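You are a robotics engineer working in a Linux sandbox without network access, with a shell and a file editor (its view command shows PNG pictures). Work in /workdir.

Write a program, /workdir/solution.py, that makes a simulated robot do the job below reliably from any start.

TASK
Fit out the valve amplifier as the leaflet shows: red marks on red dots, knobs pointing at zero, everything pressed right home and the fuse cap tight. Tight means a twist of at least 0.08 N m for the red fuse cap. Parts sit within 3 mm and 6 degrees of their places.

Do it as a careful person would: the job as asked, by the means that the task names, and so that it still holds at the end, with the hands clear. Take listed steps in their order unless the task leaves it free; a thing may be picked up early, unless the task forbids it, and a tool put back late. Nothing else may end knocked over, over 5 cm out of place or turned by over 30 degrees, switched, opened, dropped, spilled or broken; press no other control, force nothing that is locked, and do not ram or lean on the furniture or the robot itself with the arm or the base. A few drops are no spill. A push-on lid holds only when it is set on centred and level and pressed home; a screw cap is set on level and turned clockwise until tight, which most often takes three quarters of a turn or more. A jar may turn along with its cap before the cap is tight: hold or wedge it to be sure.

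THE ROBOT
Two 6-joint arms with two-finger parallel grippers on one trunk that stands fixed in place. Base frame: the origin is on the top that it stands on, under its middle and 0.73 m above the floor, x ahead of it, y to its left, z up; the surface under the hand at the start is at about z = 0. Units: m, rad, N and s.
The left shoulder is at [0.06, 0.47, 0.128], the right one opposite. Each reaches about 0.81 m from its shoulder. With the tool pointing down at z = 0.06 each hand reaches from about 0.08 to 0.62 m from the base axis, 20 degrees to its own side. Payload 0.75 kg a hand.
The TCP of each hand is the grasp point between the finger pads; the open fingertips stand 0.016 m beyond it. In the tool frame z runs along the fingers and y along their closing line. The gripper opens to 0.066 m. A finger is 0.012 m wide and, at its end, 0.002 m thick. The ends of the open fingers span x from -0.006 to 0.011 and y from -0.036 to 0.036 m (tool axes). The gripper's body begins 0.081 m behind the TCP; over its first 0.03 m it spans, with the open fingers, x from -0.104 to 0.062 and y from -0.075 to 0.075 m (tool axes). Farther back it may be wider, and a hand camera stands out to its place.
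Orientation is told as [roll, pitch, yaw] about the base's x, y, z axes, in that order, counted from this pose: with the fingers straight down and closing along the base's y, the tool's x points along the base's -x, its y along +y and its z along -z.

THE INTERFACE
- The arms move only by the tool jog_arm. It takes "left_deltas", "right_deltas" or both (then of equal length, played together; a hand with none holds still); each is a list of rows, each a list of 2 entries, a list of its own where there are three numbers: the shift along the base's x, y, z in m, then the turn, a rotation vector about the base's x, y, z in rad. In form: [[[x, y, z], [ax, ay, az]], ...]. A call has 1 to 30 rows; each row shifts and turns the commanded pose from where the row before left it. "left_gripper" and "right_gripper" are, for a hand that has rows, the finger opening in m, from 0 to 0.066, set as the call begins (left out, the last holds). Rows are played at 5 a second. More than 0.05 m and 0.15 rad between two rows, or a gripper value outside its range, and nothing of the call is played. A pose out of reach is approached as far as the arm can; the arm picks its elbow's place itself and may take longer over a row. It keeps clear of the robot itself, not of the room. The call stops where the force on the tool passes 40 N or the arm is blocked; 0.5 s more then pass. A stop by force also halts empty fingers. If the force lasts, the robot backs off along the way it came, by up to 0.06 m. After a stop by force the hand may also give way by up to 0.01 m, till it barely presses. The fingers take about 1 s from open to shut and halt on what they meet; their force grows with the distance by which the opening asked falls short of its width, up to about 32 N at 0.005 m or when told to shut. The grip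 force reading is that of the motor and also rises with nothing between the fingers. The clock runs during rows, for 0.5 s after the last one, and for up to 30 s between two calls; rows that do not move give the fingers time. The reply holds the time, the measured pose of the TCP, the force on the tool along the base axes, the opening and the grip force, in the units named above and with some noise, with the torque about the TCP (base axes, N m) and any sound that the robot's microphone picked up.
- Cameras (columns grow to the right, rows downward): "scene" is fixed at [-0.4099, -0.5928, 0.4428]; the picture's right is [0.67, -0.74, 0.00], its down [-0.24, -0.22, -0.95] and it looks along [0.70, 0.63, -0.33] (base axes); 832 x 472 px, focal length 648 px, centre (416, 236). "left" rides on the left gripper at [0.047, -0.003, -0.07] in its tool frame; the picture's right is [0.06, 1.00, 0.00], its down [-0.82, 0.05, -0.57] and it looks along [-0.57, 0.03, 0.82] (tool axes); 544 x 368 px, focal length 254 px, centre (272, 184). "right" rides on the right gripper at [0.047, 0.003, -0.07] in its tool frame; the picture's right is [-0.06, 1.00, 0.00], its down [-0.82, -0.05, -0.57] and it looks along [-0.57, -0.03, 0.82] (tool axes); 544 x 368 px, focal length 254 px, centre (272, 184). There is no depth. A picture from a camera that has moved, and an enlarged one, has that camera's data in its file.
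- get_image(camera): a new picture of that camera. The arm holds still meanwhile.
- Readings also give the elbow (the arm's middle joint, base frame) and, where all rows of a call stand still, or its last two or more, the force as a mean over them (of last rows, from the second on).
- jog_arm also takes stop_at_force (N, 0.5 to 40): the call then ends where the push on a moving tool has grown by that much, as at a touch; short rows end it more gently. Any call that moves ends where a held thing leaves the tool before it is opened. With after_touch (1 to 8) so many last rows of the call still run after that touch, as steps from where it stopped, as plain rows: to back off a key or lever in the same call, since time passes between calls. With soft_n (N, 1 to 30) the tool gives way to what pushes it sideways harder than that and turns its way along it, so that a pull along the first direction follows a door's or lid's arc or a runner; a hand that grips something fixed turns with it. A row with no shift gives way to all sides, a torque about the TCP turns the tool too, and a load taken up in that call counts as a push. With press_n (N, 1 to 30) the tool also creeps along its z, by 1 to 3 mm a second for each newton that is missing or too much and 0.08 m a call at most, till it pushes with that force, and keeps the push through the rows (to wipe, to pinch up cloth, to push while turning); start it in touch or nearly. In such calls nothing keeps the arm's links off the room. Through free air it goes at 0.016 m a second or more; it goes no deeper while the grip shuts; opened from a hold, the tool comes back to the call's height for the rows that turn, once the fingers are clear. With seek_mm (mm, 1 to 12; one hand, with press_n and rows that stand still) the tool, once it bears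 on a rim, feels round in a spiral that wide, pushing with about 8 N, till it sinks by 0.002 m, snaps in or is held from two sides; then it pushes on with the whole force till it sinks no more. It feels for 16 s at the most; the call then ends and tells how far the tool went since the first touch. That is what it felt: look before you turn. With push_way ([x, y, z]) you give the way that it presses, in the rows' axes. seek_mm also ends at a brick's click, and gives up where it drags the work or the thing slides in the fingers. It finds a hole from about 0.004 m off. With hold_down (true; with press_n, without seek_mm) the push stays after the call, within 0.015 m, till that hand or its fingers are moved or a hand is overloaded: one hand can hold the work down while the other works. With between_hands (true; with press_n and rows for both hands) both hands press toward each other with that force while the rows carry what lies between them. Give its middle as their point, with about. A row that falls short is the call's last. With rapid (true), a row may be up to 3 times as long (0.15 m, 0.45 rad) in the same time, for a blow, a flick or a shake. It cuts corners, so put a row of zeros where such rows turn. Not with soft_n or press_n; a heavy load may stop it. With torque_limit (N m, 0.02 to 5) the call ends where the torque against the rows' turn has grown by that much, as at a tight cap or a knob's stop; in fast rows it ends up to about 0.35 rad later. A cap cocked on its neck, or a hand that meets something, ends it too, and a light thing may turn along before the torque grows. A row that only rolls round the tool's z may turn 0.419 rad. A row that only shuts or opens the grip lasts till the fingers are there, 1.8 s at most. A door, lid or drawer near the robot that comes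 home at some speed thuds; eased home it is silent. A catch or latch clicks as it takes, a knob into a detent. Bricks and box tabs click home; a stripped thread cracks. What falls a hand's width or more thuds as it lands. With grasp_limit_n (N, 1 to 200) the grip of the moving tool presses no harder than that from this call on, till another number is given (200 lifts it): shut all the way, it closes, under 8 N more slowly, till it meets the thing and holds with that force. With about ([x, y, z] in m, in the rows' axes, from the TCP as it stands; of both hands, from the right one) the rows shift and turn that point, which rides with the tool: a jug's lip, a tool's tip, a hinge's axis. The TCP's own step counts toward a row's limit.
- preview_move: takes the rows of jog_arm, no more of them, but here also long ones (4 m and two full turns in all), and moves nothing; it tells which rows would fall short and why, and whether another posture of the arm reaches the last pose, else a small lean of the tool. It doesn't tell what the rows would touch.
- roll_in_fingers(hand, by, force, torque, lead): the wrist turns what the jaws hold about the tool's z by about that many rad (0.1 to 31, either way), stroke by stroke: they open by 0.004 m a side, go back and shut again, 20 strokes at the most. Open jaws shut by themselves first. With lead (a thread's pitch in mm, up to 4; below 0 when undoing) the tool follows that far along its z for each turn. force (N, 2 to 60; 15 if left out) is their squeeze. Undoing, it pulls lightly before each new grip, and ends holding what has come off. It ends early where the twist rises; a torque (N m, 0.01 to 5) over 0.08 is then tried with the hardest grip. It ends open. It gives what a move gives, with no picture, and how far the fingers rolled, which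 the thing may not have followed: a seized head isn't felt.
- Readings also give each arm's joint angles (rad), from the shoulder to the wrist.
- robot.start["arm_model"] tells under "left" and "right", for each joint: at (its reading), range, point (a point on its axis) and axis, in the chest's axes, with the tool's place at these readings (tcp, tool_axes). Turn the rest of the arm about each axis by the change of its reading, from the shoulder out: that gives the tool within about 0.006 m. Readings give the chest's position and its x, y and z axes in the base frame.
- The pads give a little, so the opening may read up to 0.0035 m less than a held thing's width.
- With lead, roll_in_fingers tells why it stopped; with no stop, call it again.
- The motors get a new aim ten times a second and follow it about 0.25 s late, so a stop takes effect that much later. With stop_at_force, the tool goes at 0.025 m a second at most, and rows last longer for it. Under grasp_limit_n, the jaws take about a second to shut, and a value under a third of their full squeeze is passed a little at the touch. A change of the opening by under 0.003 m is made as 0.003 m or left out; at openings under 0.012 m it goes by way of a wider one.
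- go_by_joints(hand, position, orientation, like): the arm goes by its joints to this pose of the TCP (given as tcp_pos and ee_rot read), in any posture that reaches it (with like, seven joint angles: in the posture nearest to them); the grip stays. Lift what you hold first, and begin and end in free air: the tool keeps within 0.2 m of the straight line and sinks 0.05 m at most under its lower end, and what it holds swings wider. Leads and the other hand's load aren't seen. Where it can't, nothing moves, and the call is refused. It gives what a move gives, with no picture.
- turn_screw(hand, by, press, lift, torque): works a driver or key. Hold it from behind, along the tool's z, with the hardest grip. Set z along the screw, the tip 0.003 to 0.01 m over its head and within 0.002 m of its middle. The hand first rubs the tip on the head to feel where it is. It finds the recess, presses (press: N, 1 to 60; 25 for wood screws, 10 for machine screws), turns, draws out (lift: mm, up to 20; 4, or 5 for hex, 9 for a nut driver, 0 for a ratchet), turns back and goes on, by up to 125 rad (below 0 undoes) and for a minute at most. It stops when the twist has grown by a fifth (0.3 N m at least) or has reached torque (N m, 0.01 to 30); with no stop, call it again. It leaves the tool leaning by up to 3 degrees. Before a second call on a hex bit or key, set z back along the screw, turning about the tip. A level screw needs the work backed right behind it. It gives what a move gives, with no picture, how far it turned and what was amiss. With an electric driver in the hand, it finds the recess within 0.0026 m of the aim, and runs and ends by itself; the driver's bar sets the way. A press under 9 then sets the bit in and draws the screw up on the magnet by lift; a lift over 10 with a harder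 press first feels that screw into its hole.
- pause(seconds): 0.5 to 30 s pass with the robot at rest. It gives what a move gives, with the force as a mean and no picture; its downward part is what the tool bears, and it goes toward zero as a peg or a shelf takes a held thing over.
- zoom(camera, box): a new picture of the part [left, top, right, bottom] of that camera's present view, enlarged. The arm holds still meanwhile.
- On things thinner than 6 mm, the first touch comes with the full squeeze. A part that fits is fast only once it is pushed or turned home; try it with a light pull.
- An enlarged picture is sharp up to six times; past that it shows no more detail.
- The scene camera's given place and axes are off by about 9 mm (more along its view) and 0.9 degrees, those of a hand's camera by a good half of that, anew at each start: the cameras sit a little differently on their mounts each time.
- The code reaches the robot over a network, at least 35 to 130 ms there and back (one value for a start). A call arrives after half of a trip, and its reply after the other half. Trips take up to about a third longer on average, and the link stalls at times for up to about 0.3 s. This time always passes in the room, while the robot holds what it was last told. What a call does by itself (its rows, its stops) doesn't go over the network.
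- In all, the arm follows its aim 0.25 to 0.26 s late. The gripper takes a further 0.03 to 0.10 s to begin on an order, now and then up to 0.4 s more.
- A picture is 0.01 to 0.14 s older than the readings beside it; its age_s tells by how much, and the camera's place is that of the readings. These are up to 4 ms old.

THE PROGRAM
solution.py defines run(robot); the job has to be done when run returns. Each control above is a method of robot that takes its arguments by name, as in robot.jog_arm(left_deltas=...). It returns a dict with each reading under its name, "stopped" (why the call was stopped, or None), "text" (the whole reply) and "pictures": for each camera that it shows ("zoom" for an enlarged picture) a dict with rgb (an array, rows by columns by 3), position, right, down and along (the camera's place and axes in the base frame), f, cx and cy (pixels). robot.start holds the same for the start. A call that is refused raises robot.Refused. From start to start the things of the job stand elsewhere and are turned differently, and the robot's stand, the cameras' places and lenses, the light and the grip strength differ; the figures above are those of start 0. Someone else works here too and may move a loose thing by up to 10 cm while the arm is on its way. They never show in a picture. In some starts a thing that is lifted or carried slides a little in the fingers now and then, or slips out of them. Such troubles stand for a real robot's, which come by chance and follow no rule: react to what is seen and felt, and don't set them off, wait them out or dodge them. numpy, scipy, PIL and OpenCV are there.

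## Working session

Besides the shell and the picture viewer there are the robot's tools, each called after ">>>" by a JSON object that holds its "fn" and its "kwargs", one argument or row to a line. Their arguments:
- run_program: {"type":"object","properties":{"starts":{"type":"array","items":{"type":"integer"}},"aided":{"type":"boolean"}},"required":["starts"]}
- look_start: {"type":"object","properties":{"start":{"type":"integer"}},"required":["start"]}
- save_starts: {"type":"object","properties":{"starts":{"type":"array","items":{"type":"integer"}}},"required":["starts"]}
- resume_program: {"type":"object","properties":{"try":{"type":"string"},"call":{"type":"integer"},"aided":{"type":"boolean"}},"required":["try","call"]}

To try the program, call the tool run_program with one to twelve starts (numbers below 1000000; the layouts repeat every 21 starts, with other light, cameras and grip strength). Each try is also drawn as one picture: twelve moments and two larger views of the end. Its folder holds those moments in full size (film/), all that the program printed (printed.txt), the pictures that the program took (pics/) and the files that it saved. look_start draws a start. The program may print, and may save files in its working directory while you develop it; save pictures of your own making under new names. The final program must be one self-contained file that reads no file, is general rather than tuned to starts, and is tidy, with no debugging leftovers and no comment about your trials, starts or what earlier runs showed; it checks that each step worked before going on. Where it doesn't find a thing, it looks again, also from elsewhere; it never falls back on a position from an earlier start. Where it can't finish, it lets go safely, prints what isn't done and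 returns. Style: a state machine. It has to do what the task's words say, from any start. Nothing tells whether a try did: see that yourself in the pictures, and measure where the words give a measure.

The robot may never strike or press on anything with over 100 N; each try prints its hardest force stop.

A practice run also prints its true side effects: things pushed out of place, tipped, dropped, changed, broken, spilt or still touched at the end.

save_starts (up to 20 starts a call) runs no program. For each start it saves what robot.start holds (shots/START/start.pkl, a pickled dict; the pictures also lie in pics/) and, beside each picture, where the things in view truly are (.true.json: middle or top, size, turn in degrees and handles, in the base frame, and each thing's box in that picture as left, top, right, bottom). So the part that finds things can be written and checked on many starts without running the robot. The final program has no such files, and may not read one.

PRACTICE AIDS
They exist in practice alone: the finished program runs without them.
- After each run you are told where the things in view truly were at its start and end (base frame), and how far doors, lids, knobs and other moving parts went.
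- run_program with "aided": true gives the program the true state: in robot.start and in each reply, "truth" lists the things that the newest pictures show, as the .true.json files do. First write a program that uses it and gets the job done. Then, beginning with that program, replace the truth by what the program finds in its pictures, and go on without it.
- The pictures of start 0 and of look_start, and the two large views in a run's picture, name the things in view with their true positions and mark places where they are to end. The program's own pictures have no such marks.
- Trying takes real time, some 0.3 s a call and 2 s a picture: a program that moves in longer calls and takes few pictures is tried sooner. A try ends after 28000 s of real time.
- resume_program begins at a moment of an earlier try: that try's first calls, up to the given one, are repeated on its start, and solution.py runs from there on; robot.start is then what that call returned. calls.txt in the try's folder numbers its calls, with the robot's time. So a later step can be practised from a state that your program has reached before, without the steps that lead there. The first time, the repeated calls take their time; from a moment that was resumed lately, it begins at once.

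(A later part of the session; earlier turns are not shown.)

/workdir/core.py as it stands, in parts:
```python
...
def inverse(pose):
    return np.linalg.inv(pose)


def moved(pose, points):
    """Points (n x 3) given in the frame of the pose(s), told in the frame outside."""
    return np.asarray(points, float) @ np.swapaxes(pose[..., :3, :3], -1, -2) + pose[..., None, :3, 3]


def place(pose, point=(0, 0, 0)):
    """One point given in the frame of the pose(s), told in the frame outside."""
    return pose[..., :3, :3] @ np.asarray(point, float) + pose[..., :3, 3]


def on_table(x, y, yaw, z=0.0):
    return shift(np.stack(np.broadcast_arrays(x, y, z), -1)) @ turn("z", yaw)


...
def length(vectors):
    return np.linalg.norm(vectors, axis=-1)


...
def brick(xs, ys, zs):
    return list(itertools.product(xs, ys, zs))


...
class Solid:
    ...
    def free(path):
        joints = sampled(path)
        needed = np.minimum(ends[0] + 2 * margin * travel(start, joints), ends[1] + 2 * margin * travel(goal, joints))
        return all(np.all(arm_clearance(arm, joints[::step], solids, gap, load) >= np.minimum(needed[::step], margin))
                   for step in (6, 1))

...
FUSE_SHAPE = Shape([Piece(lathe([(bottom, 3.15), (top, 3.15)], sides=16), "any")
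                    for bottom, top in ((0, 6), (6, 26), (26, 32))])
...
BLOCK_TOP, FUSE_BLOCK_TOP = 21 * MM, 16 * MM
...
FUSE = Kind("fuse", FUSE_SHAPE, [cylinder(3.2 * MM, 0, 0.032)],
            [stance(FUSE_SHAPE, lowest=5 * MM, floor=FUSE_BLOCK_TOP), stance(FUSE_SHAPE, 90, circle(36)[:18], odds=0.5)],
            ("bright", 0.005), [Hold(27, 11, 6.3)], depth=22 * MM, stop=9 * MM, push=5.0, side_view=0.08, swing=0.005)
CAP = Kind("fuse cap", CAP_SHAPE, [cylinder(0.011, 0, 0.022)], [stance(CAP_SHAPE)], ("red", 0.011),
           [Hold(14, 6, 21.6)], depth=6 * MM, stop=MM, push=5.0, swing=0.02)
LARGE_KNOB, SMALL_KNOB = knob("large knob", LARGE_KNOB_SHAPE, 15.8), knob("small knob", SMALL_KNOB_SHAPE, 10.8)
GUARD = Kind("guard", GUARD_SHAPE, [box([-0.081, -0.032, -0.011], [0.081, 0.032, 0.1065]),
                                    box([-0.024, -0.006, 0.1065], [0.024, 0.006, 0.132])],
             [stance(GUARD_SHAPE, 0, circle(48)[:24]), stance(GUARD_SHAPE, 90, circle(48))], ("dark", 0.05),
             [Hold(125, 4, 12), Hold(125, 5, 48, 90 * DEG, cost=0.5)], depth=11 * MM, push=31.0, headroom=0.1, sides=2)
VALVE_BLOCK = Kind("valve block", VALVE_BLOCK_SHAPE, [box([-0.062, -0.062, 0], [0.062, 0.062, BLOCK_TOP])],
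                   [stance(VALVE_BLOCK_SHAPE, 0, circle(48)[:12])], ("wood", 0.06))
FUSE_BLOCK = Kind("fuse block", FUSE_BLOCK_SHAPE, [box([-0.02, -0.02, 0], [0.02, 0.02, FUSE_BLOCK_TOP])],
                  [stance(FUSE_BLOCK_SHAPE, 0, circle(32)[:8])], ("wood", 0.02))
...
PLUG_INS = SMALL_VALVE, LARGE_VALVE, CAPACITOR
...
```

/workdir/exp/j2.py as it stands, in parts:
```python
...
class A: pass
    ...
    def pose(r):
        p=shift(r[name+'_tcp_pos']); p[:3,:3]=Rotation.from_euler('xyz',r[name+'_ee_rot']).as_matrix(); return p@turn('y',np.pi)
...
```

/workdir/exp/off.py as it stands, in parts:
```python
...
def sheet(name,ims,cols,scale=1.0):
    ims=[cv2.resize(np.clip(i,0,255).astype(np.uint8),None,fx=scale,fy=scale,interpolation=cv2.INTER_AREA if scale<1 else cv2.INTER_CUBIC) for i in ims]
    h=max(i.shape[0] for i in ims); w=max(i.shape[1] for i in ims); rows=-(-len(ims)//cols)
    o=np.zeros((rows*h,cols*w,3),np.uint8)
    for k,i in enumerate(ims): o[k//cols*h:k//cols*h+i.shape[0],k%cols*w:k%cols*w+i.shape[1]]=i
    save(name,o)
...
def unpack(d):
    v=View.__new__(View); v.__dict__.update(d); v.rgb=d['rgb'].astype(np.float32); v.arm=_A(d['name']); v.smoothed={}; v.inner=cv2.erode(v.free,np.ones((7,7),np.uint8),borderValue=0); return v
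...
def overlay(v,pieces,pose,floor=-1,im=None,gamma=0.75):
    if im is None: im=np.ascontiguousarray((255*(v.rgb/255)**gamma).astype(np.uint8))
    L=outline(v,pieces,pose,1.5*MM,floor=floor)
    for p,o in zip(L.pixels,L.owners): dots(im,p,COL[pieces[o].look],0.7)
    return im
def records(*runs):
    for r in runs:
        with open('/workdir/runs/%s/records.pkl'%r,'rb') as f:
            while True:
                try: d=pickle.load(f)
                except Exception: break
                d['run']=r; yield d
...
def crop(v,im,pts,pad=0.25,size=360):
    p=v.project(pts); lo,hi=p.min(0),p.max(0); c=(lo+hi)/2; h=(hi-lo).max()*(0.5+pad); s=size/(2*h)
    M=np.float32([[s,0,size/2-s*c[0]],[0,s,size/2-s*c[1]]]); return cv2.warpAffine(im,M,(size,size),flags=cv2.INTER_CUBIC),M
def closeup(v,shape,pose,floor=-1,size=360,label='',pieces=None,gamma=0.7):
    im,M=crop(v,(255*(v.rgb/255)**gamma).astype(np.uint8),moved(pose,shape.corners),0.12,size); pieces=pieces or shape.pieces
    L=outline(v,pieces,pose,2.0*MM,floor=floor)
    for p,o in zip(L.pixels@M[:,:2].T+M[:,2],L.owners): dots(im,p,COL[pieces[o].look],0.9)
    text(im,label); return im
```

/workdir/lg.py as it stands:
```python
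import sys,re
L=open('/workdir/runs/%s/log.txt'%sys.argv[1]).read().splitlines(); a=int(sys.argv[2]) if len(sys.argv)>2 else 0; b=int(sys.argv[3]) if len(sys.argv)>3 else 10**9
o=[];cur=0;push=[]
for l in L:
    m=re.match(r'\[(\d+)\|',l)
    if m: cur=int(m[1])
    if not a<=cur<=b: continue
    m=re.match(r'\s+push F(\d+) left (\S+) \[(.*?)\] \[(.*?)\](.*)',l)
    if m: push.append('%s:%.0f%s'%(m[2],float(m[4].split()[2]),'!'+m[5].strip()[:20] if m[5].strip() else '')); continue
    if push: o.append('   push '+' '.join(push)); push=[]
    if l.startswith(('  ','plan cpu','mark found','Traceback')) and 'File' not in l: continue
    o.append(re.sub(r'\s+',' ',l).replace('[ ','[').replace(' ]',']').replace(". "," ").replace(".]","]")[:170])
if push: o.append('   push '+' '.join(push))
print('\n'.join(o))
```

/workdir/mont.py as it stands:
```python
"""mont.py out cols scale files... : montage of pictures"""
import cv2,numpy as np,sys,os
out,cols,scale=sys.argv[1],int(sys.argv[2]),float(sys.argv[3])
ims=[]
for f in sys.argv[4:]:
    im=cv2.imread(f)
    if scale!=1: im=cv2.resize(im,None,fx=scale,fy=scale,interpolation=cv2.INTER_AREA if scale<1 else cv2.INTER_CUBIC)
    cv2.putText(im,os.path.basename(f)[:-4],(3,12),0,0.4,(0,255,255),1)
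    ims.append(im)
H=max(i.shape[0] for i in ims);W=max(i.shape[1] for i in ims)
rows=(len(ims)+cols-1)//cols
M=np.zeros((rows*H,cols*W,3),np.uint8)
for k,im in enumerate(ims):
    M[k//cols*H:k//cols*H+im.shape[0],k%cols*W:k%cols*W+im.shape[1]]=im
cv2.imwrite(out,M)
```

```bash
cd /workdir && python3 lg.py 030_start55 370 385 | head -8; echo ---61; python3 lg.py 030_start61 520 560 | head -30;  echo ---62; python3 lg.py 030_start62 470 660 | grep -v "^\[.*== \(RECOVER\|CHOOSE\|FIND_CH\)" | head -50
```

```text
[372|564] locate [71] capacitor 0.56 d [0 -0.5 -0.4 -0.6 1 -0] 
[372|564] mark [72] capacitor 0.54 d [0.1 -0.3 0.1 -0.3 -0.4 -32.1] mark 0.00 0
[375|570] mark [73] capacitor 0.56 d [-0 1.5 -0.5 1.1 -0.6 87.4] mark 0.00 0
[378|575] mark [74] capacitor 0.58 d [1.9 3.3 -1.1 -0.1 -1.6 88.2] mark 0.55 26
[378|575] == TAKE capacitor cpu 80
[378|575] SETBACK TAKE Setback no hand can take the capacitor from where it is | take:2783 choose_grip:2050
[378|575] == RECOVER capacitor cpu 80
[378|575] == FIND_CHASSIS capacitor cpu 80
---61
[521|831] == RELEASE capacitor cpu 96
[523|835] == CHECK capacitor cpu 96
[525|835] inspect [107] capacitor 0.57 d [-2.3 0 0.2 2 -1.6 0.4] marks [0, 7] ERR [-0.2 0.4 -0.4 1.8 -1.8 0.6] TRUE [-1 1 -0] yaw 0 tilt 1
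[525|835] DONE capacitor legs 3 snapped True presses 0 tries 0 TRUE [-1 1 -0] yaw 0 tilt 1
[525|835] == CHOOSE fuse cpu 96
[525|835] == LOCATE fuse cpu 96
[530|842] locate [108] fuse 0.40 d [3.9 1.8 1.8 -0.1 0.1 -0] 
[530|842] == TAKE fuse cpu 96
[530|842] grip right cost 1.75 h27 w6 tilt 30 eye [68 -46 69]
[533|844] last look [109] fuse 0.31 d [3.6 -2.2 -0.5 -0 0 -0] 
[537|852] closed 0.0 gap 30 F 25.6 miss [-0.6 -0.1 0.4 0.3 0.1 0.1]
[538|853] SETBACK TAKE Setback the fingers did not close on the fuse | take:2784 take:2192
[538|853] == RECOVER fuse cpu 96
[539|856] == FIND_CHASSIS fuse cpu 96
[544|865] MOVED ceramic fuse [0.236, -0.184, 0.021] -81.0 0 -> [0.236, -0.18, 0.021] -77.0 0
[545|865] chassis left 26 [297.9 34.3 -0.3 0.1 -0.1 -92.7] ([0.299, 0.033, 0.048], -93.0)
[545|865] == CHOOSE fuse cpu 97
[545|865] == LOCATE fuse cpu 97
[550|873] MOVED beech fuse block [0.236, -0.184, 0.008] -81.0 0 -> [0.236, -0.179, 0.008] -81.0 0
[550|873] locate [110] fuse 0.65 d [-7.3 3.5 0.4 -0 -0.1 -0] 
[550|873] == TAKE fuse cpu 97
[550|873] grip right cost 1.84 h27 w6 tilt 30 eye [54 -63 69]
[553|878] last look [111] fuse 0.62 d [-1.3 0.1 -0.4 -0 0.1 0] 
[559|890] closed 4.8 gap 30 F 33.1 miss [-0.1 1.3 -0.2 -0.1 -0 0.2]
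---62
[472|709] !! snap
   push 3.5:11!snap 3.2:18
[474|712] == RELEASE capacitor cpu 83
[476|716] == CHECK capacitor cpu 83
[478|716] SETBACK CHECK Setback the chassis is not where it was | check:2838 inspect:2458 look:2406
[485|728] chassis left 18 [304.8 26.9 -3.1 0.1 -0.1 176.4] ([0.297, 0.029, 0.048], 177.0)
[487|734] == CHECK capacitor cpu 86
[489|734] inspect [98] capacitor 0.66 d [-0.5 -0.5 1.5 -0.5 0.5 -1.3] marks [15, 5] ERR [-0.5 -0.4 1.8 -0.6 0.5 -1.3] TRUE [0 1 -0] yaw 0 tilt 1
[489|734] == PRESS_HOME capacitor cpu 86
   push 8.3:2 4.6:2 3.4:4 3.3:4 3.3:7 3.3:13 3.2:14 3.2:16 3.2:21 3.2:26 3.2:30 3.2:34
[515|771] == CHECK capacitor cpu 87
[517|771] SETBACK CHECK Setback the chassis is not where it was | check:2838 inspect:2458 look:2406
[523|776] chassis left 18 [305 26 -0.8 0 0 176.5] ([0.297, 0.029, 0.048], 177.0)
[525|782] == CHECK capacitor cpu 89
[527|782] inspect [99, 100] capacitor 0.57 d [-0.3 -0.2 -0.7 -0.1 0.4 -0.7] marks [15, 7] ERR [-0.2 -0.2 -0.2 -0.2 0.5 -0.7] TRUE [0 -0 -0] yaw 0 tilt 0
[527|782] DONE capacitor legs 2 snapped True presses 1 tries 0 TRUE [0 -0 -0] yaw 0 tilt 0
[527|782] == LOCATE fuse cpu 89
[532|789] locate [101] fuse 0.40 d [3.4 -4.2 -1.1 0.1 -0 -0] 
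[532|789] == TAKE fuse cpu 89
[532|789] grip left cost 2.25 h27 w6 tilt 30 eye [20 75 67]
[537|796] last look [102] fuse 0.45 d [-4.2 -0.8 0.2 0 0 -0] 
[545|812] closed 4.9 gap 30 F 32.9 miss [3.1 -1.8 4.8 0.5 0.4 -0.3]
[547|815] MOVED beech fuse block [0.225, -0.12, 0.008] -94.0 0 -> [0.221, -0.116, 0.008] -94.0 0
[548|815] swung [103] fuse 0.39 d [-5.1 -11.3 -15.2 5.9 -1.2 -0.2] (stayed 0.46)
[548|815] held [104] fuse 0.45 d [-1.8 2.4 3.5 0.1 0.2 -0] (slid 0.45 kept 0.18)
[548|815] == CARRY fuse cpu 90
[548|815] place cost=inf index=inf
[548|815] == SET_DOWN fuse cpu 90
[551|819] held [105] fuse 0.57 d [-0 0.1 -0 -0 -0 -0] (slid 0.59 kept 0.57)
[554|826] above rest [-0.6 0.5 5.1 -0.2 -0.1 0.1]
   push 8.3:5 8.2:10
[559|833] == LOCATE fuse cpu 90
[562|836] locate [106] fuse 0.33 d [6 12 4.6 -0.7 -0.7 -29.1] 
[562|836] == TAKE fuse cpu 90
[562|836] grip left cost 1.34 h27 w6 tilt 30 eye [75 -20 67]
[565|839] last look [107] fuse 0.18 d [1.1 -3.8 -0.2 -0.1 0 -0] 
[565|839] SETBACK TAKE Setback the fuse does not show before the fingers | take:2784 take:2178 last_look:2168
[569|842] chassis left 25 [305.1 26.1 -0.5 0.1 0 176.5] ([0.297, 0.029, 0.048], 177.0)
[569|842] == LOCATE fuse cpu 91
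[572|844] locate [108] fuse 0.18 d [10.9 -14.9 0 0 -0 0] 
[572|844] SETBACK LOCATE Missing the fuse has to be looked for | locate:2772 locate:2128
[576|846] chassis left 25 [303.7 28.4 -1.6 0.2 -0 176.4] ([0.297, 0.029, 0.048], 177.0)
[576|846] == SURVEY fuse cpu 91
[617|886] survey 109 121 leaflet 7; guard 9; valve block 10; fuse block 9; fuse cap 8; large knob 10; small knob 8; fuse 278 clutter 9
[617|886] == LOCATE fuse cpu 94
[620|891] locate [122] fuse 0.43 d [0.3 7.5 1 -0.1 -0 0] 
[620|891] == TAKE fuse cpu 94
[620|891] grip right cost 3.39 h27 w6 tilt 23 eye [75 1 86]
[623|894] last look [123] fuse 0.13 d [-2 -1.9 0.2 0 -0 -0] 
[623|894] SETBACK TAKE Setback the fuse does not show before the fingers | take:2784 take:2178 last_look:2168
```

```bash
cd /workdir/exp && cat > f61.py <<'EOF'
from off import *
ims=[]
for run in ['029_start53','030_start60','030_start61','030_start62','030_start56']:
    rs=[r for r in records(run) if r['tag'] in('locate','last look') and r['kind']=='fuse'][:2]
    for r in rs:
        v=unpack(r['views'][0]); t=r['truth'].get('ceramic fuse',[{}])[0]; c=r['truth']['amplifier chassis'][0]
        print(run,r['tag'],r['n'],'%.2f'%r['score'],(place(r['pose'],[0,0,0.016])*1000).round(1),t.get('centre'),t.get('tilt'))
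        im=overlay(v,FUSE_SHAPE.body,r['pose'],floor=FUSE_BLOCK_TOP)
        ims.append(crop(v,im,moved(r['pose'],brick((-.02,.02),(-.02,.02),(0,0.032))),0.05,330))
sheet('a.png',ims,5)
EOF
python3 f61.py
```

```text
029_start53 locate [124] 0.45 [ 233.3 -187.8   21. ] [0.226, -0.184, 0.021] 0
029_start53 last look [125] 0.39 [ 230.7 -189.1   20.5] [0.226, -0.184, 0.021] 0
030_start60 locate [89] 0.39 [ 144.8 -114.9   20.9] [0.143, -0.122, 0.021] 0
030_start60 last look [90] 0.28 [ 142.4 -114.2   21.2] [0.143, -0.122, 0.021] 0
030_start61 locate [108] 0.40 [ 240.7 -181.2   20.9] [0.236, -0.184, 0.021] 0
030_start61 last look [109] 0.31 [ 244.3 -183.4   20.4] [0.236, -0.184, 0.021] 0
030_start62 locate [101] 0.40 [ 234.8 -127.    20.9] [0.225, -0.12, 0.021] 0
030_start62 last look [102] 0.45 [ 230.5 -127.8   21.1] [0.225, -0.12, 0.021] 0
030_start56 locate [112] 0.20 [ 264. -223.   21.] [0.25, -0.229, 0.021] 0
030_start56 locate [127] 0.40 [ 264.  -224.     3.2] [0.25, -0.229, 0.021] 0Traceback (most recent call last):
  File "/workdir/exp/f61.py", line 10, in <module>
    sheet('a.png',ims,5)
    ~~~~~^^^^^^^^^^^^^^^
  File "/workdir/exp/off.py", line 12, in sheet
    ims=[cv2.resize(np.clip(i,0,255).astype(np.uint8),None,fx=scale,fy=scale,interpolation=cv2.INTER_AREA if scale<1 else cv2.INTER_CUBIC) for i in ims]
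                    ~~~~~~~^^^^^^^^^
    return _wrapfunc(a, 'clip', a_min, a_max, out=out, **kwargs)
    return _wrapit(obj, method, *args, **kwds)
    conv = _array_converter(obj)
ValueError: setting an array element with a sequence. The requested array has an inhomogeneous shape after 1 dimensions. The detected shape was (2,) + inhomogeneous part.
```

View /workdir/v/a.png

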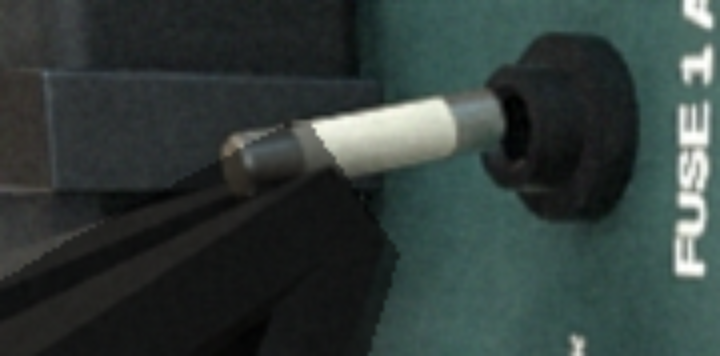

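```bash
cd /workdir/exp && sed -n '/^def crop/,$p' off.py | head -14; sed -i "s/0.05,330))/0.05,330)[0])/" f61.py && python3 f61.py >/dev/null
```

```text
def crop(v,im,pts,pad=0.25,size=360):
    p=v.project(pts); lo,hi=p.min(0),p.max(0); c=(lo+hi)/2; h=(hi-lo).max()*(0.5+pad); s=size/(2*h)
    M=np.float32([[s,0,size/2-s*c[0]],[0,s,size/2-s*c[1]]]); return cv2.warpAffine(im,M,(size,size),flags=cv2.INTER_CUBIC),M
def closeup(v,shape,pose,floor=-1,size=360,label='',pieces=None,gamma=0.7):
    im,M=crop(v,(255*(v.rgb/255)**gamma).astype(np.uint8),moved(pose,shape.corners),0.12,size); pieces=pieces or shape.pieces
    L=outline(v,pieces,pose,2.0*MM,floor=floor)
    for p,o in zip(L.pixels@M[:,:2].T+M[:,2],L.owners): dots(im,p,COL[pieces[o].look],0.9)
    text(im,label); return im
```

View /workdir/v/a.png

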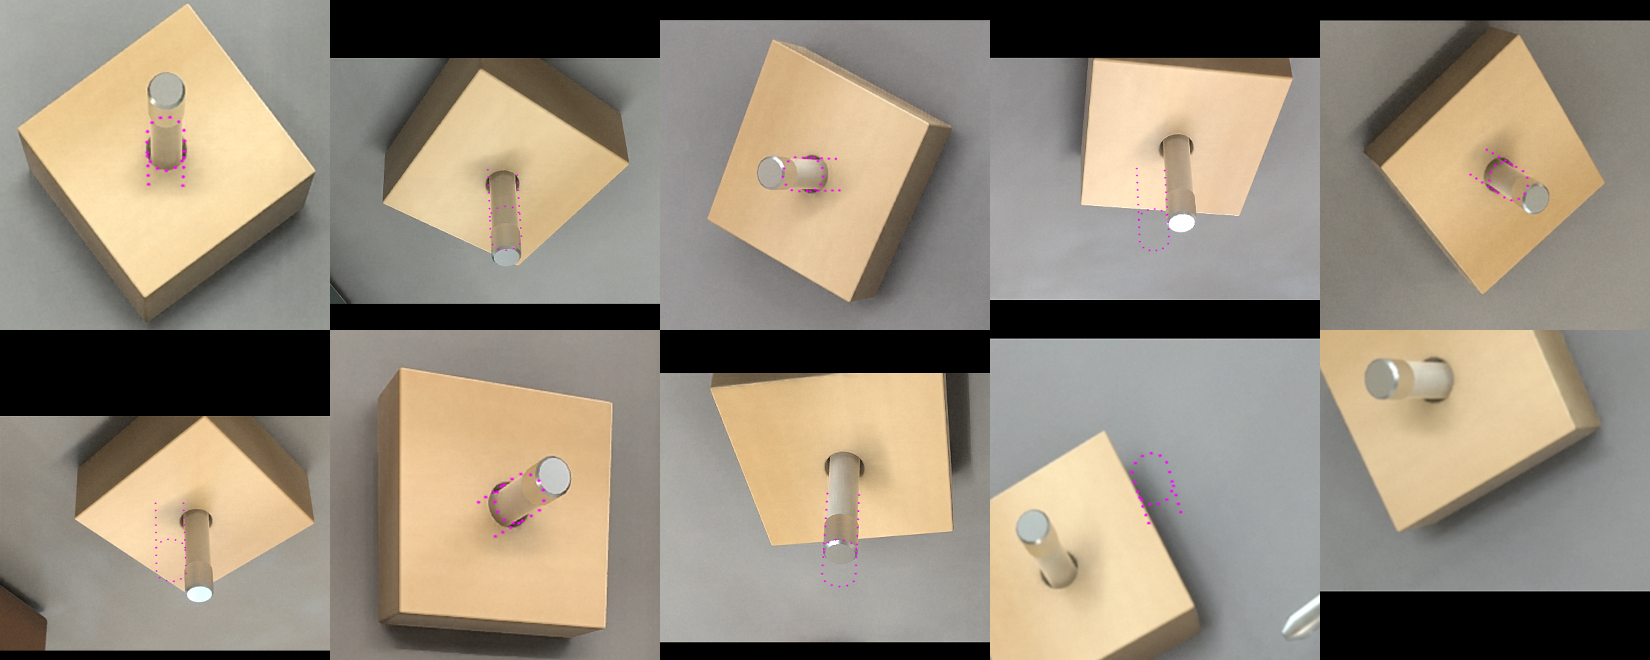

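```bash
cd /workdir && python3 lg.py 030_start57 440 720 | grep -v "== \(RECOVER\|CHOOSE\|FIND_CH\|LOCATE\|TAKE\)\|^\[[0-9|]*\] \(mark\|chassis\|locate\|last look\)" | head -64 | cut -c1-150
```

```text
[441|666] == CHECK large valve cpu 87
[443|666] inspect [84, 85] large valve 0.51 d [-0.1 0.2 0.4 -0.7 -0.7 2.4] marks [17, 25] ERR [0 0.3 0.3 -0.8 -0.5 2.4] TRUE [-0 1 1] yaw 0 tilt 1
[443|666] DONE large valve legs 2 snapped True presses 1 tries 0 TRUE [-0 1 1] yaw 0 tilt 1
[454|681] grip left cost 16.06 h33 w34 tilt 60 eye [89 7 28]
[462|710] closed 32.8 gap 58 F 32.8 miss [1.9 0.9 -0.4 -0.1 0.4 -0.5]
[464|712] held [91] capacitor 0.55 d [0.6 0.2 -0.2 0.3 -0.4 4] (slid 0.53 kept 0.55)
[464|712] == CARRY capacitor cpu 103
[464|712] place cost=inf index=14.265
[464|712] == SET_DOWN capacitor cpu 103
[467|718] held [92] capacitor 0.53 d [-0.2 0.1 -0 0.1 -0 -1.2] (slid 0.53 kept 0.53)
[468|718] block [93] valve block 0.66 d [-0.6 1.5 -1.7 -0.2 0.2 0.3] 
[469|720] above rest [-0.4 -0.2 20.9 0.2 -0.1 0.1]
   push 22.5:1 20.3:1 17.7:1 13.8:1 10.6:2 7.7:2 7.3:4 7.4:10
[483|736] grip left cost 11.95 h33 w34 tilt 45 eye [-78 -28 47]
[492|768] closed 32.2 gap 58 F 33.3 miss [0.3 -0.8 0.6 0.2 -0.1 -0.3]
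[494|770] held [97] capacitor 0.52 d [0.5 -1.7 -0.4 0.6 1.1 4.8] (slid 0.56 kept 0.52)
[494|770] == CARRY capacitor cpu 116
[494|770] place cost=inf index=11.521
[494|770] == SET_DOWN capacitor cpu 116
[498|781] held [98] capacitor 0.64 d [-0.1 -0.1 -0 -0.5 0.5 -1.5] (slid 0.65 kept 0.64)
[502|790] above rest [-4.7 -1.6 0.4 0 0.3 -0.2]
   push 7.5:1 7.0:3 6.6:7
[514|804] grip right cost 8.98 h46 w34 tilt 30 eye [-3 -2 131]
[523|834] closed 32.4 gap 58 F 32.8 miss [0.1 -0.4 1.3 0.1 0 0.3]
[526|836] swung [103] capacitor 0.47 d [-12.3 -4.2 -5.3 -5.4 16.7 -0.9] (stayed 0.58)
[526|836] held [104] capacitor 0.49 d [0.3 -0.3 -0.5 -0 0.2 -2.3] (slid 0.45 kept 0.49)
[526|836] == CARRY capacitor cpu 131
[526|836] place cost=5.656 index=12.494
[531|844] swung [105] capacitor 0.18 d [-19.4 -5.7 -12.4 -9.4 30.1 -0.2] (stayed 0.58)
[531|844] held [106] capacitor 0.44 d [-0.1 0.4 -0.3 -0 -0 3.1] (slid 0.48 kept 0.44)
[538|852] beside [107] capacitor 0.69 d [4 3 5.6 0.7 -0.7 -1] 
[538|852] measure [108, 109] capacitor 0.58 d [-0.2 1.9 1.3 2.2 0 -0.4] marks [0, 11] ERR [3.1 0.2 33.4 2.2 -0 -0.1] TRUE [2 -2 49] yaw -1 tilt 0
[539|853] == ALIGN capacitor cpu 132
[551|879] beside [110, 111] capacitor 0.40 d [-2.6 -1.8 -2.3 -0.8 0.8 -5.9] 
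[551|879] measure [112, 113, 114] capacitor 0.35 d [2.5 0.3 1.2 0.5 -0.8 0.9] marks [8, 7] ERR [-1.4 -1.8 1.5 0.3 -0.9 1.3] TRUE [-3 -0 18] yaw 0 tilt
[558|889] beside [115] capacitor 0.66 d [-0.1 3.2 4.7 -0.1 0.6 -2.8] 
[558|889] measure [116, 117] capacitor 0.45 d [-0.5 1.3 -2.7 1.6 -0.4 4.1] marks [0, 11] ERR [-0.1 0.7 4.7 2 -0.7 3.7] TRUE [-0 1 22] yaw -2 tilt 2
[563|896] beside [118] capacitor 0.59 d [-1.1 2.6 2.9 -0.7 2.1 1.6] 
[563|896] measure [119, 120] capacitor 0.37 d [2.6 0.3 -0.8 -0.3 -3 15.2] marks [0, 10] ERR [1.8 0.2 3.2 -0.2 -3 15.1] TRUE [1 2 21] yaw -6 tilt 4
[570|909] beside [121] capacitor 0.60 d [0.8 3.7 1 -0.2 2.6 1.6] 
[570|909] measure [122, 123] capacitor 0.38 d [-0.6 0.2 1.5 0 0.5 7.5] marks [0, 11] ERR [-2.1 -0.9 4 -0.5 0.6 7.6] TRUE [-1 1 21] yaw -21 tilt 6
[570|909] SETBACK ALIGN Setback the capacitor does not come to rest over its place | align:2809 align:2497
[578|924] == CARRY capacitor cpu 134
[578|924] place cost=inf index=inf
[578|924] == SET_DOWN capacitor cpu 134
[583|950] held [124] capacitor 0.63 d [-1 0.3 -3.1 0.3 1.2 0.2] (slid 0.63 kept 0.51)
[587|959] above rest [-3.4 0.7 3.5 0 0.4 0]
   push 9.0:4 7.7:7 7.1:7 5.5:6 5.4:10
[598|971] grip right cost 12.83 h33 w34 tilt 60 eye [-79 -20 35]
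[607|1002] closed 32.6 gap 58 F 33.1 miss [0.8 0.3 -0.1 0.2 -0.2 -0.1]
[609|1004] held [128] capacitor 0.68 d [-0 1.1 0.3 0.5 -0.8 -0.9] (slid 0.69 kept 0.68)
[609|1004] == CARRY capacitor cpu 160
[609|1004] place cost=inf index=10.819
[609|1004] == SET_DOWN capacitor cpu 160
[612|1007] held [129] capacitor 0.61 d [-0.2 -0.2 0.2 -0 -0.2 -0.7] (slid 0.61 kept 0.61)
[617|1018] above rest [-4.8 -1.5 -0.2 0.1 -0 -0.2]
   push 7.6:1 5.7:2 5.5:3 5.4:8
[634|1040] grip right cost 8.31 h46 w34 tilt 30 eye [-2 -1 127]
[641|1065] closed 32.4 gap 58 F 33.8 miss [0.3 0.7 0.8 0 -0.4 0.1]
[644|1068] swung [134] capacitor 0.33 d [-13.2 -5.6 -8.2 -7 19.3 -6.3] (stayed 0.43)
[644|1068] held [135] capacitor 0.35 d [1.1 -0.4 -0.6 -0.2 0.5 -9.4] (slid 0.38 kept 0.35)
[644|1068] == CARRY capacitor cpu 175
[644|1068] place cost=inf index=12.784
[644|1068] == SET_DOWN capacitor cpu 175
```

```bash
cd /workdir && python3 lg.py 030_start64 520 630 | grep -v "== \(RECOVER\|CHOOSE\|FIND_CH\|LOCATE\|TAKE\)\|^\[[0-9|]*\] \(chassis\|locate\|last look\)" | head -34 | cut -c1-170
```

```text
[526|797] held [115] capacitor 0.61 d [1.3 0.7 1.2 0.6 -0.4 9.5] (slid 0.63 kept 0.61)
[536|824] beside [116, 117] capacitor 0.58 d [-0.3 1.8 -0.6 -0.6 -0.3 -2.2] 
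[536|824] measure [118, 119, 120] capacitor 0.57 d [-0.4 -0.8 0.6 -0.4 -1.7 -2.9] marks [27, 7] ERR [-6.8 -4.6 6.5 1 -3.7 7] TRUE [-9 -4 23] yaw 8 tilt 4
[536|824] == ALIGN capacitor cpu 100
[554|882] beside [121] capacitor 0.66 d [0.4 -1.6 1.2 -0.1 -0.5 3.9] 
[554|882] measure [122, 123] capacitor 0.56 d [2 -0.6 -4.5 0.2 -0 -0.1] marks [19, 6] ERR [0.7 -0.1 4.4 0.2 -0.4 -0.1] TRUE [-1 2 27] yaw 2 tilt 1
[554|882] == PRESS capacitor cpu 102
   push 16.7:1 12.1:3 12.2:5 12.1:0 12.0:5 11.9:12 11.8:14 11.7:16 11.2:15 11.1:22 10.6:25 10.3:24 6.1:26 5.9:23 1.1:22 -0.4:25
[582|935] beside [124] capacitor 0.14 d [-5.6 0.4 4.3 -0.1 0.2 9.6] 
[582|935] measure [125, 126] capacitor 0.13 d [2.3 3.7 1 2.1 -3.8 -6.9] marks [17, 0] ERR [4.8 6.3 -16.3 2.7 -4.4 -6.8] TRUE [0 4 17] yaw 4 tilt 0
[582|935] SETBACK PRESS Setback the capacitor does not show where the fingers should hold it | press:2813 press:2520 measure:2452
   push 20.7:-3 18.4:-2 18.4:-3 14.2:2 14.6:-0 10.1:-3 11.4:-3 5.9:-3 6.2:-3 0.1:-3
[602|960] == CARRY capacitor cpu 103
[602|960] place cost=inf index=inf
[602|960] == SET_DOWN capacitor cpu 104
[608|974] swung [127] capacitor 0.25 d [9.5 6 -6.5 -1.9 10.2 7.8] (stayed 0.19)
[608|974] held [128] capacitor 0.19 d [5 4.1 2 2.2 -6.6 -2] (slid 0.19 kept 0.03)
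[609|974] block [129] valve block 0.73 d [2.3 1.2 -1.6 -0.3 0.2 0.8] 
[611|979] above rest [0.2 -0.4 20.4 -0.3 -0.1 0.3]
   push 23.7:2 21.5:2 19.1:2 17.3:2 15.5:2 13.6:2 11.5:1 9.1:1 7.5:2 5.1:2 1.7:1 -0.5:1
[625|994] SETBACK SET_DOWN Missing the valve block has to be looked for | set_down:2799 set_down:2276
```

```bash
cd /workdir/exp && cat > cs.py <<'EOF'
"""cs.py run:firstN-lastN ... : closeups of the fits in records"""
from off import *
ims=[]; size=int(sys.argv[1]); cols=int(sys.argv[2])
for a in sys.argv[3:]:
    run,ns=a.split(':'); want=set()
    for q in ns.split(','):
        lo,*hi=q.split('-'); want|=set(range(int(lo),int((hi or [lo])[0])+1))
    for r in records(run):
        if 'pose' not in r: continue
        kind=next(k for k in [*PLUG_INS,FUSE,CAP,LARGE_KNOB,SMALL_KNOB,GUARD,VALVE_BLOCK,FUSE_BLOCK,None] if k is None or k.name==r['kind'])
        for n,v in zip(r['n'],r['views']):
            if n in want and kind:
                v=unpack(v); v.rgb=v.rgb*(0.7+0.3*v.free[...,None]); ims.append(closeup(v,kind.shape,r['pose'],size=size,label='%d %s %.2f'%(n,r['tag'],r['score'])))
sheet('a.png',ims,cols)
EOF
python3 cs.py 320 5 030_start57:107-114,116,117,119,120 030_start64:121-123
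```

```text
(no output)
```

View /workdir/v/a.png

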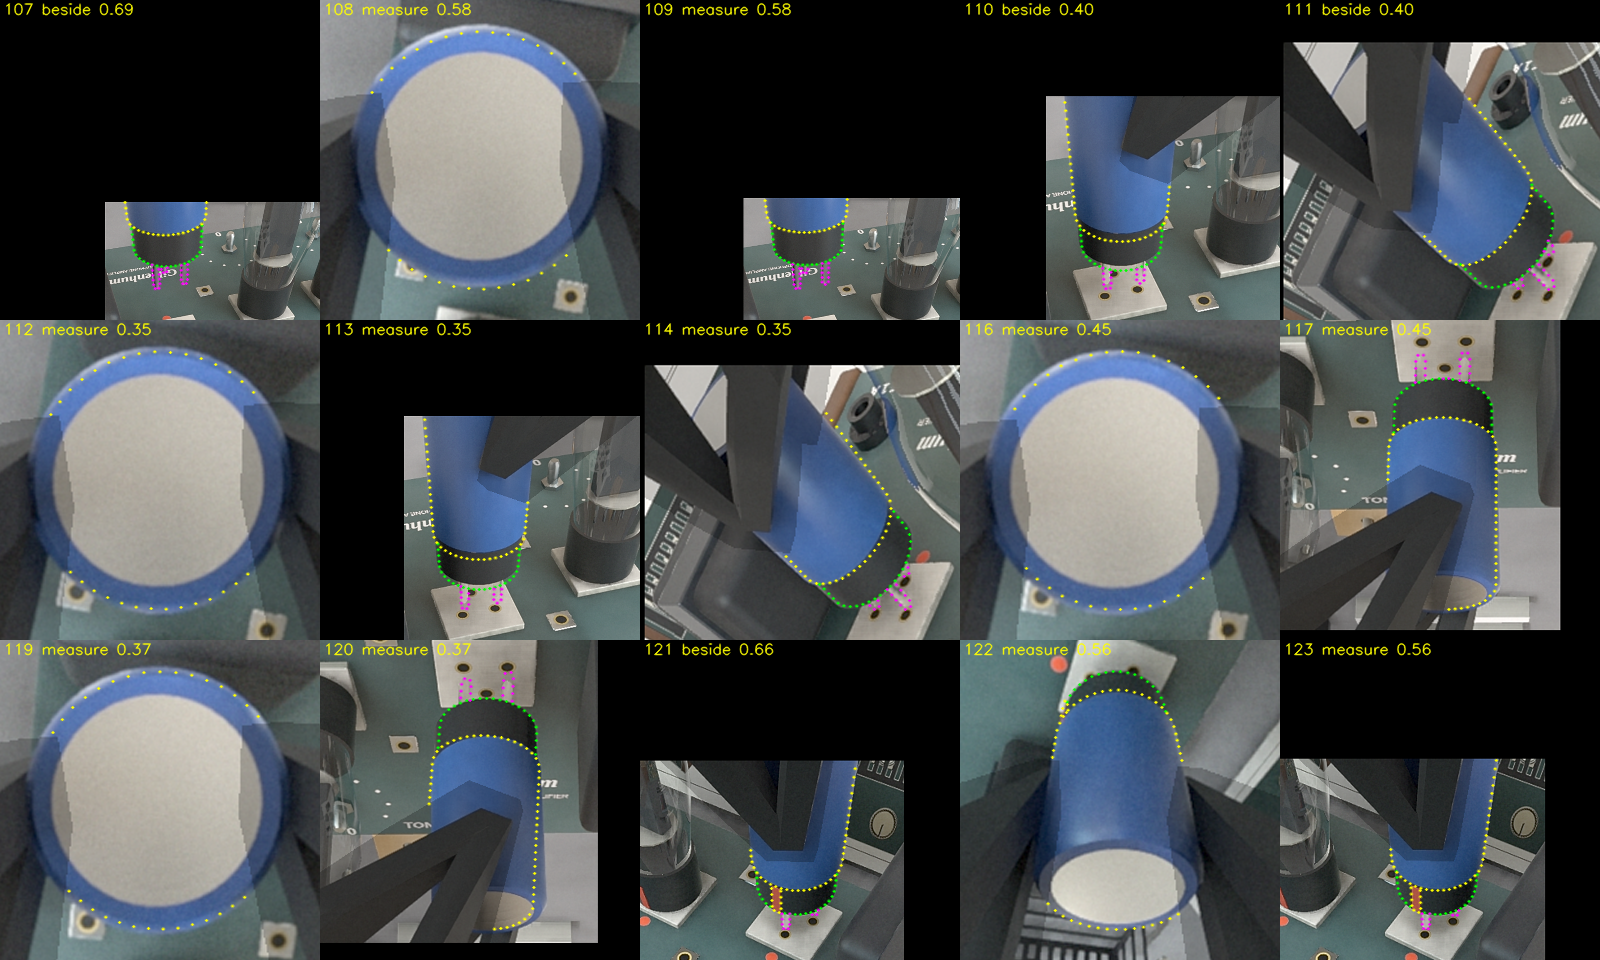

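```bash
cd /workdir && python3 mont.py v/a.png 3 1.0 runs/030_start57/t/{109,113,114,117}.jpg runs/030_start64/t/{119,123}.jpg
```

```text
(no output)
```

View /workdir/v/a.png

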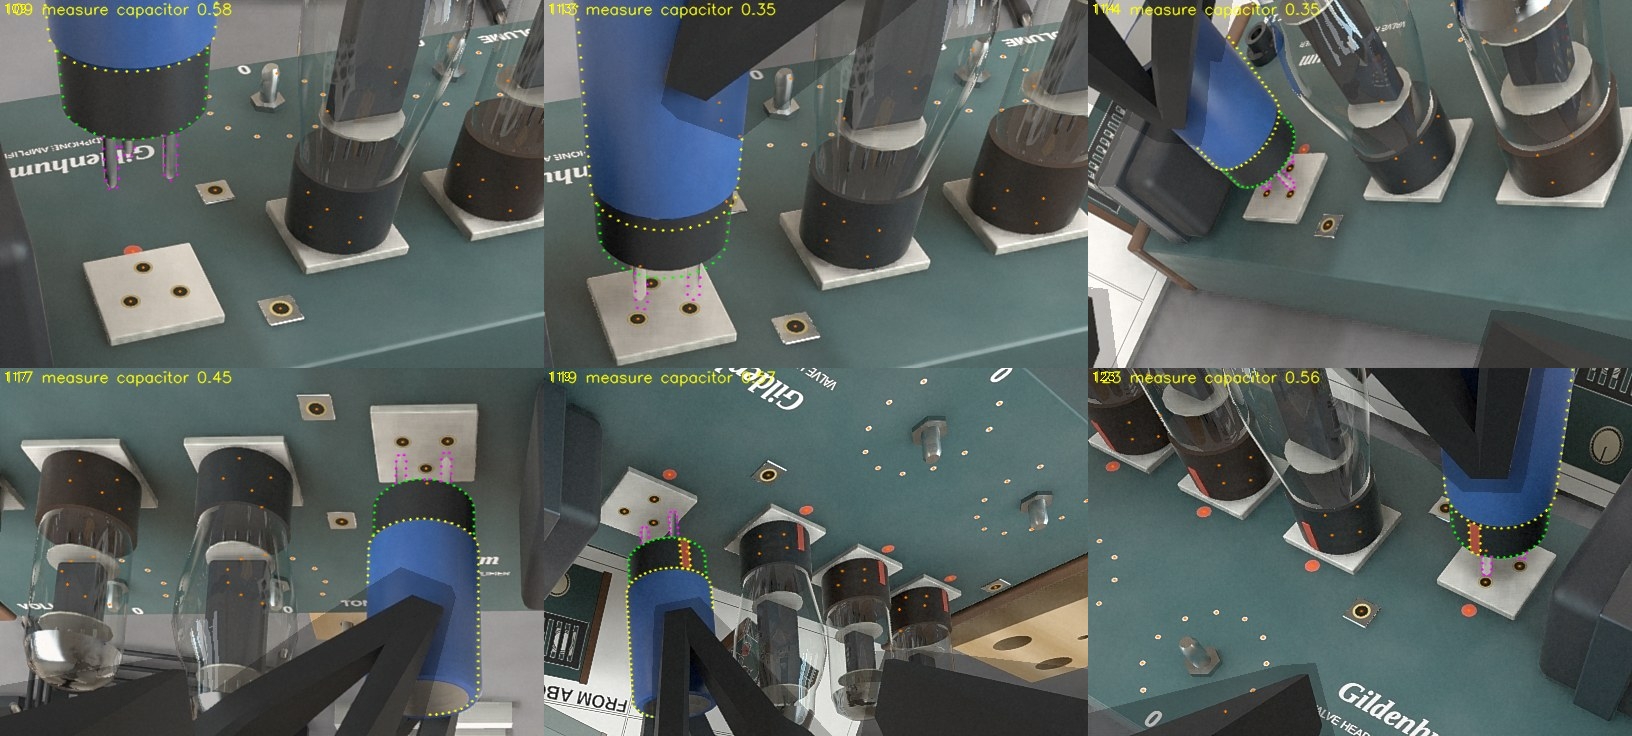

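```bash
cd /workdir/exp && sed -n '/^def unpack/,/^def load/p;/^def records/,/^def n6/p' off.py | cut -c1-220; cat > em.py <<'EOF'
"""collects the measure records with truth -> /tmp/meas.pkl"""
from off import *
import glob,os
TRUE={'small valve':'small valve','large valve':'large valve','capacitor':'blue can capacitor','fuse cap':'red fuse cap','large knob':'large cream knob','small knob':'small cream knob','guard':'valve guard','fuse':'ceramic fuse'}
out=[]
for d in sorted(sum([glob.glob('/workdir/runs/%s*'%p) for p in sys.argv[1:]],[])):
    run=os.path.basename(d); last=None
    for r in records(run):
        if r['tag']=='beside': last=r
        if r['tag']=='measure':
            linked=not(last and last['call']==r['call'])
            C=r['chassis']; views=r['views']
            if not linked:
                ch=unpack(views[1]).pose@inverse(unpack(last['views'][0]).pose); C=inverse(ch)@C; views=[views[0]]+last['views']
            t=r['truth']; c=t['amplifier chassis'][0]; CT=on_table(*c['centre'][:2],np.radians(c['yaw']))
            kind=next(k for k in [*PLUG_INS,FUSE,CAP,LARGE_KNOB,SMALL_KNOB,GUARD] if k.name==r['kind'])
            est=place(inverse(r['chassis'])@r['pose'],kind.shape.middle)
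            if TRUE[kind.name] not in t: continue
            q=min(t[TRUE[kind.name]],key=lambda q:length(place(inverse(CT),q['centre'])-est))
            out.append(dict(run=run,n=r['n'],kind=kind.name,linked=linked,views=views,prior=r['prior'],grip=r['grip'],chassis=C,old=inverse(r['chassis'])@r['pose'],score=r['score'],
                true=place(inverse(CT),q['centre']),yaw=np.radians(q['yaw']-c['yaw']),tilt=q['tilt']))
pickle.dump(out,open('/tmp/meas.pkl','wb')); print(len(out))
import collections; print(collections.Counter((o['kind'],o['linked'],len(o['views'])) for o in out))
EOF
python3 em.py 030 029; ls -la /tmp/meas.pkl
```

```text
def unpack(d):
    v=View.__new__(View); v.__dict__.update(d); v.rgb=d['rgb'].astype(np.float32); v.arm=_A(d['name']); v.smoothed={}; v.inner=cv2.erode(v.free,np.ones((7,7),np.uint8),borderValue=0); return v
def load(path): return [unpack(d) for d in pickle.load(open(path,'rb'))]
def records(*runs):
    for r in runs:
        with open('/workdir/runs/%s/records.pkl'%r,'rb') as f:
            while True:
                try: d=pickle.load(f)
                except Exception: break
                d['run']=r; yield d
KIND={k.name:k for k in (SMALL_VALVE,LARGE_VALVE,CAPACITOR,FUSE,CAP,LARGE_KNOB,SMALL_KNOB,GUARD,VALVE_BLOCK,FUSE_BLOCK,LEAFLET)}
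def n6(pose): x=numbers(pose); return np.r_[x[:3]*1000,np.degrees(x[3:])].round(1)
482
Counter({('small valve', True, 2): 110, ('capacitor', False, 2): 82, ('large valve', True, 2): 53, ('guard', False, 2): 50, ('fuse', True, 2): 37, ('fuse cap', True, 2): 31, ('small knob', True, 2): 30, ('small valve', False, 2): 22, ('large knob', True, 2): 21, ('capacitor', True, 2): 12, ('capacitor', False, 3): 11, ('large knob', False, 2): 7, ('guard', True, 2): 5, ('small knob', False, 2): 3, ('guard', False, 3): 3, ('guard', True, 1): 2, ('large valve', False, 3): 1, ('small valve', False, 3): 1, ('small knob', False, 3): 1})
-rw-r--r-- 1 agent agent 785128545 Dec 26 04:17 /tmp/meas.pkl
```

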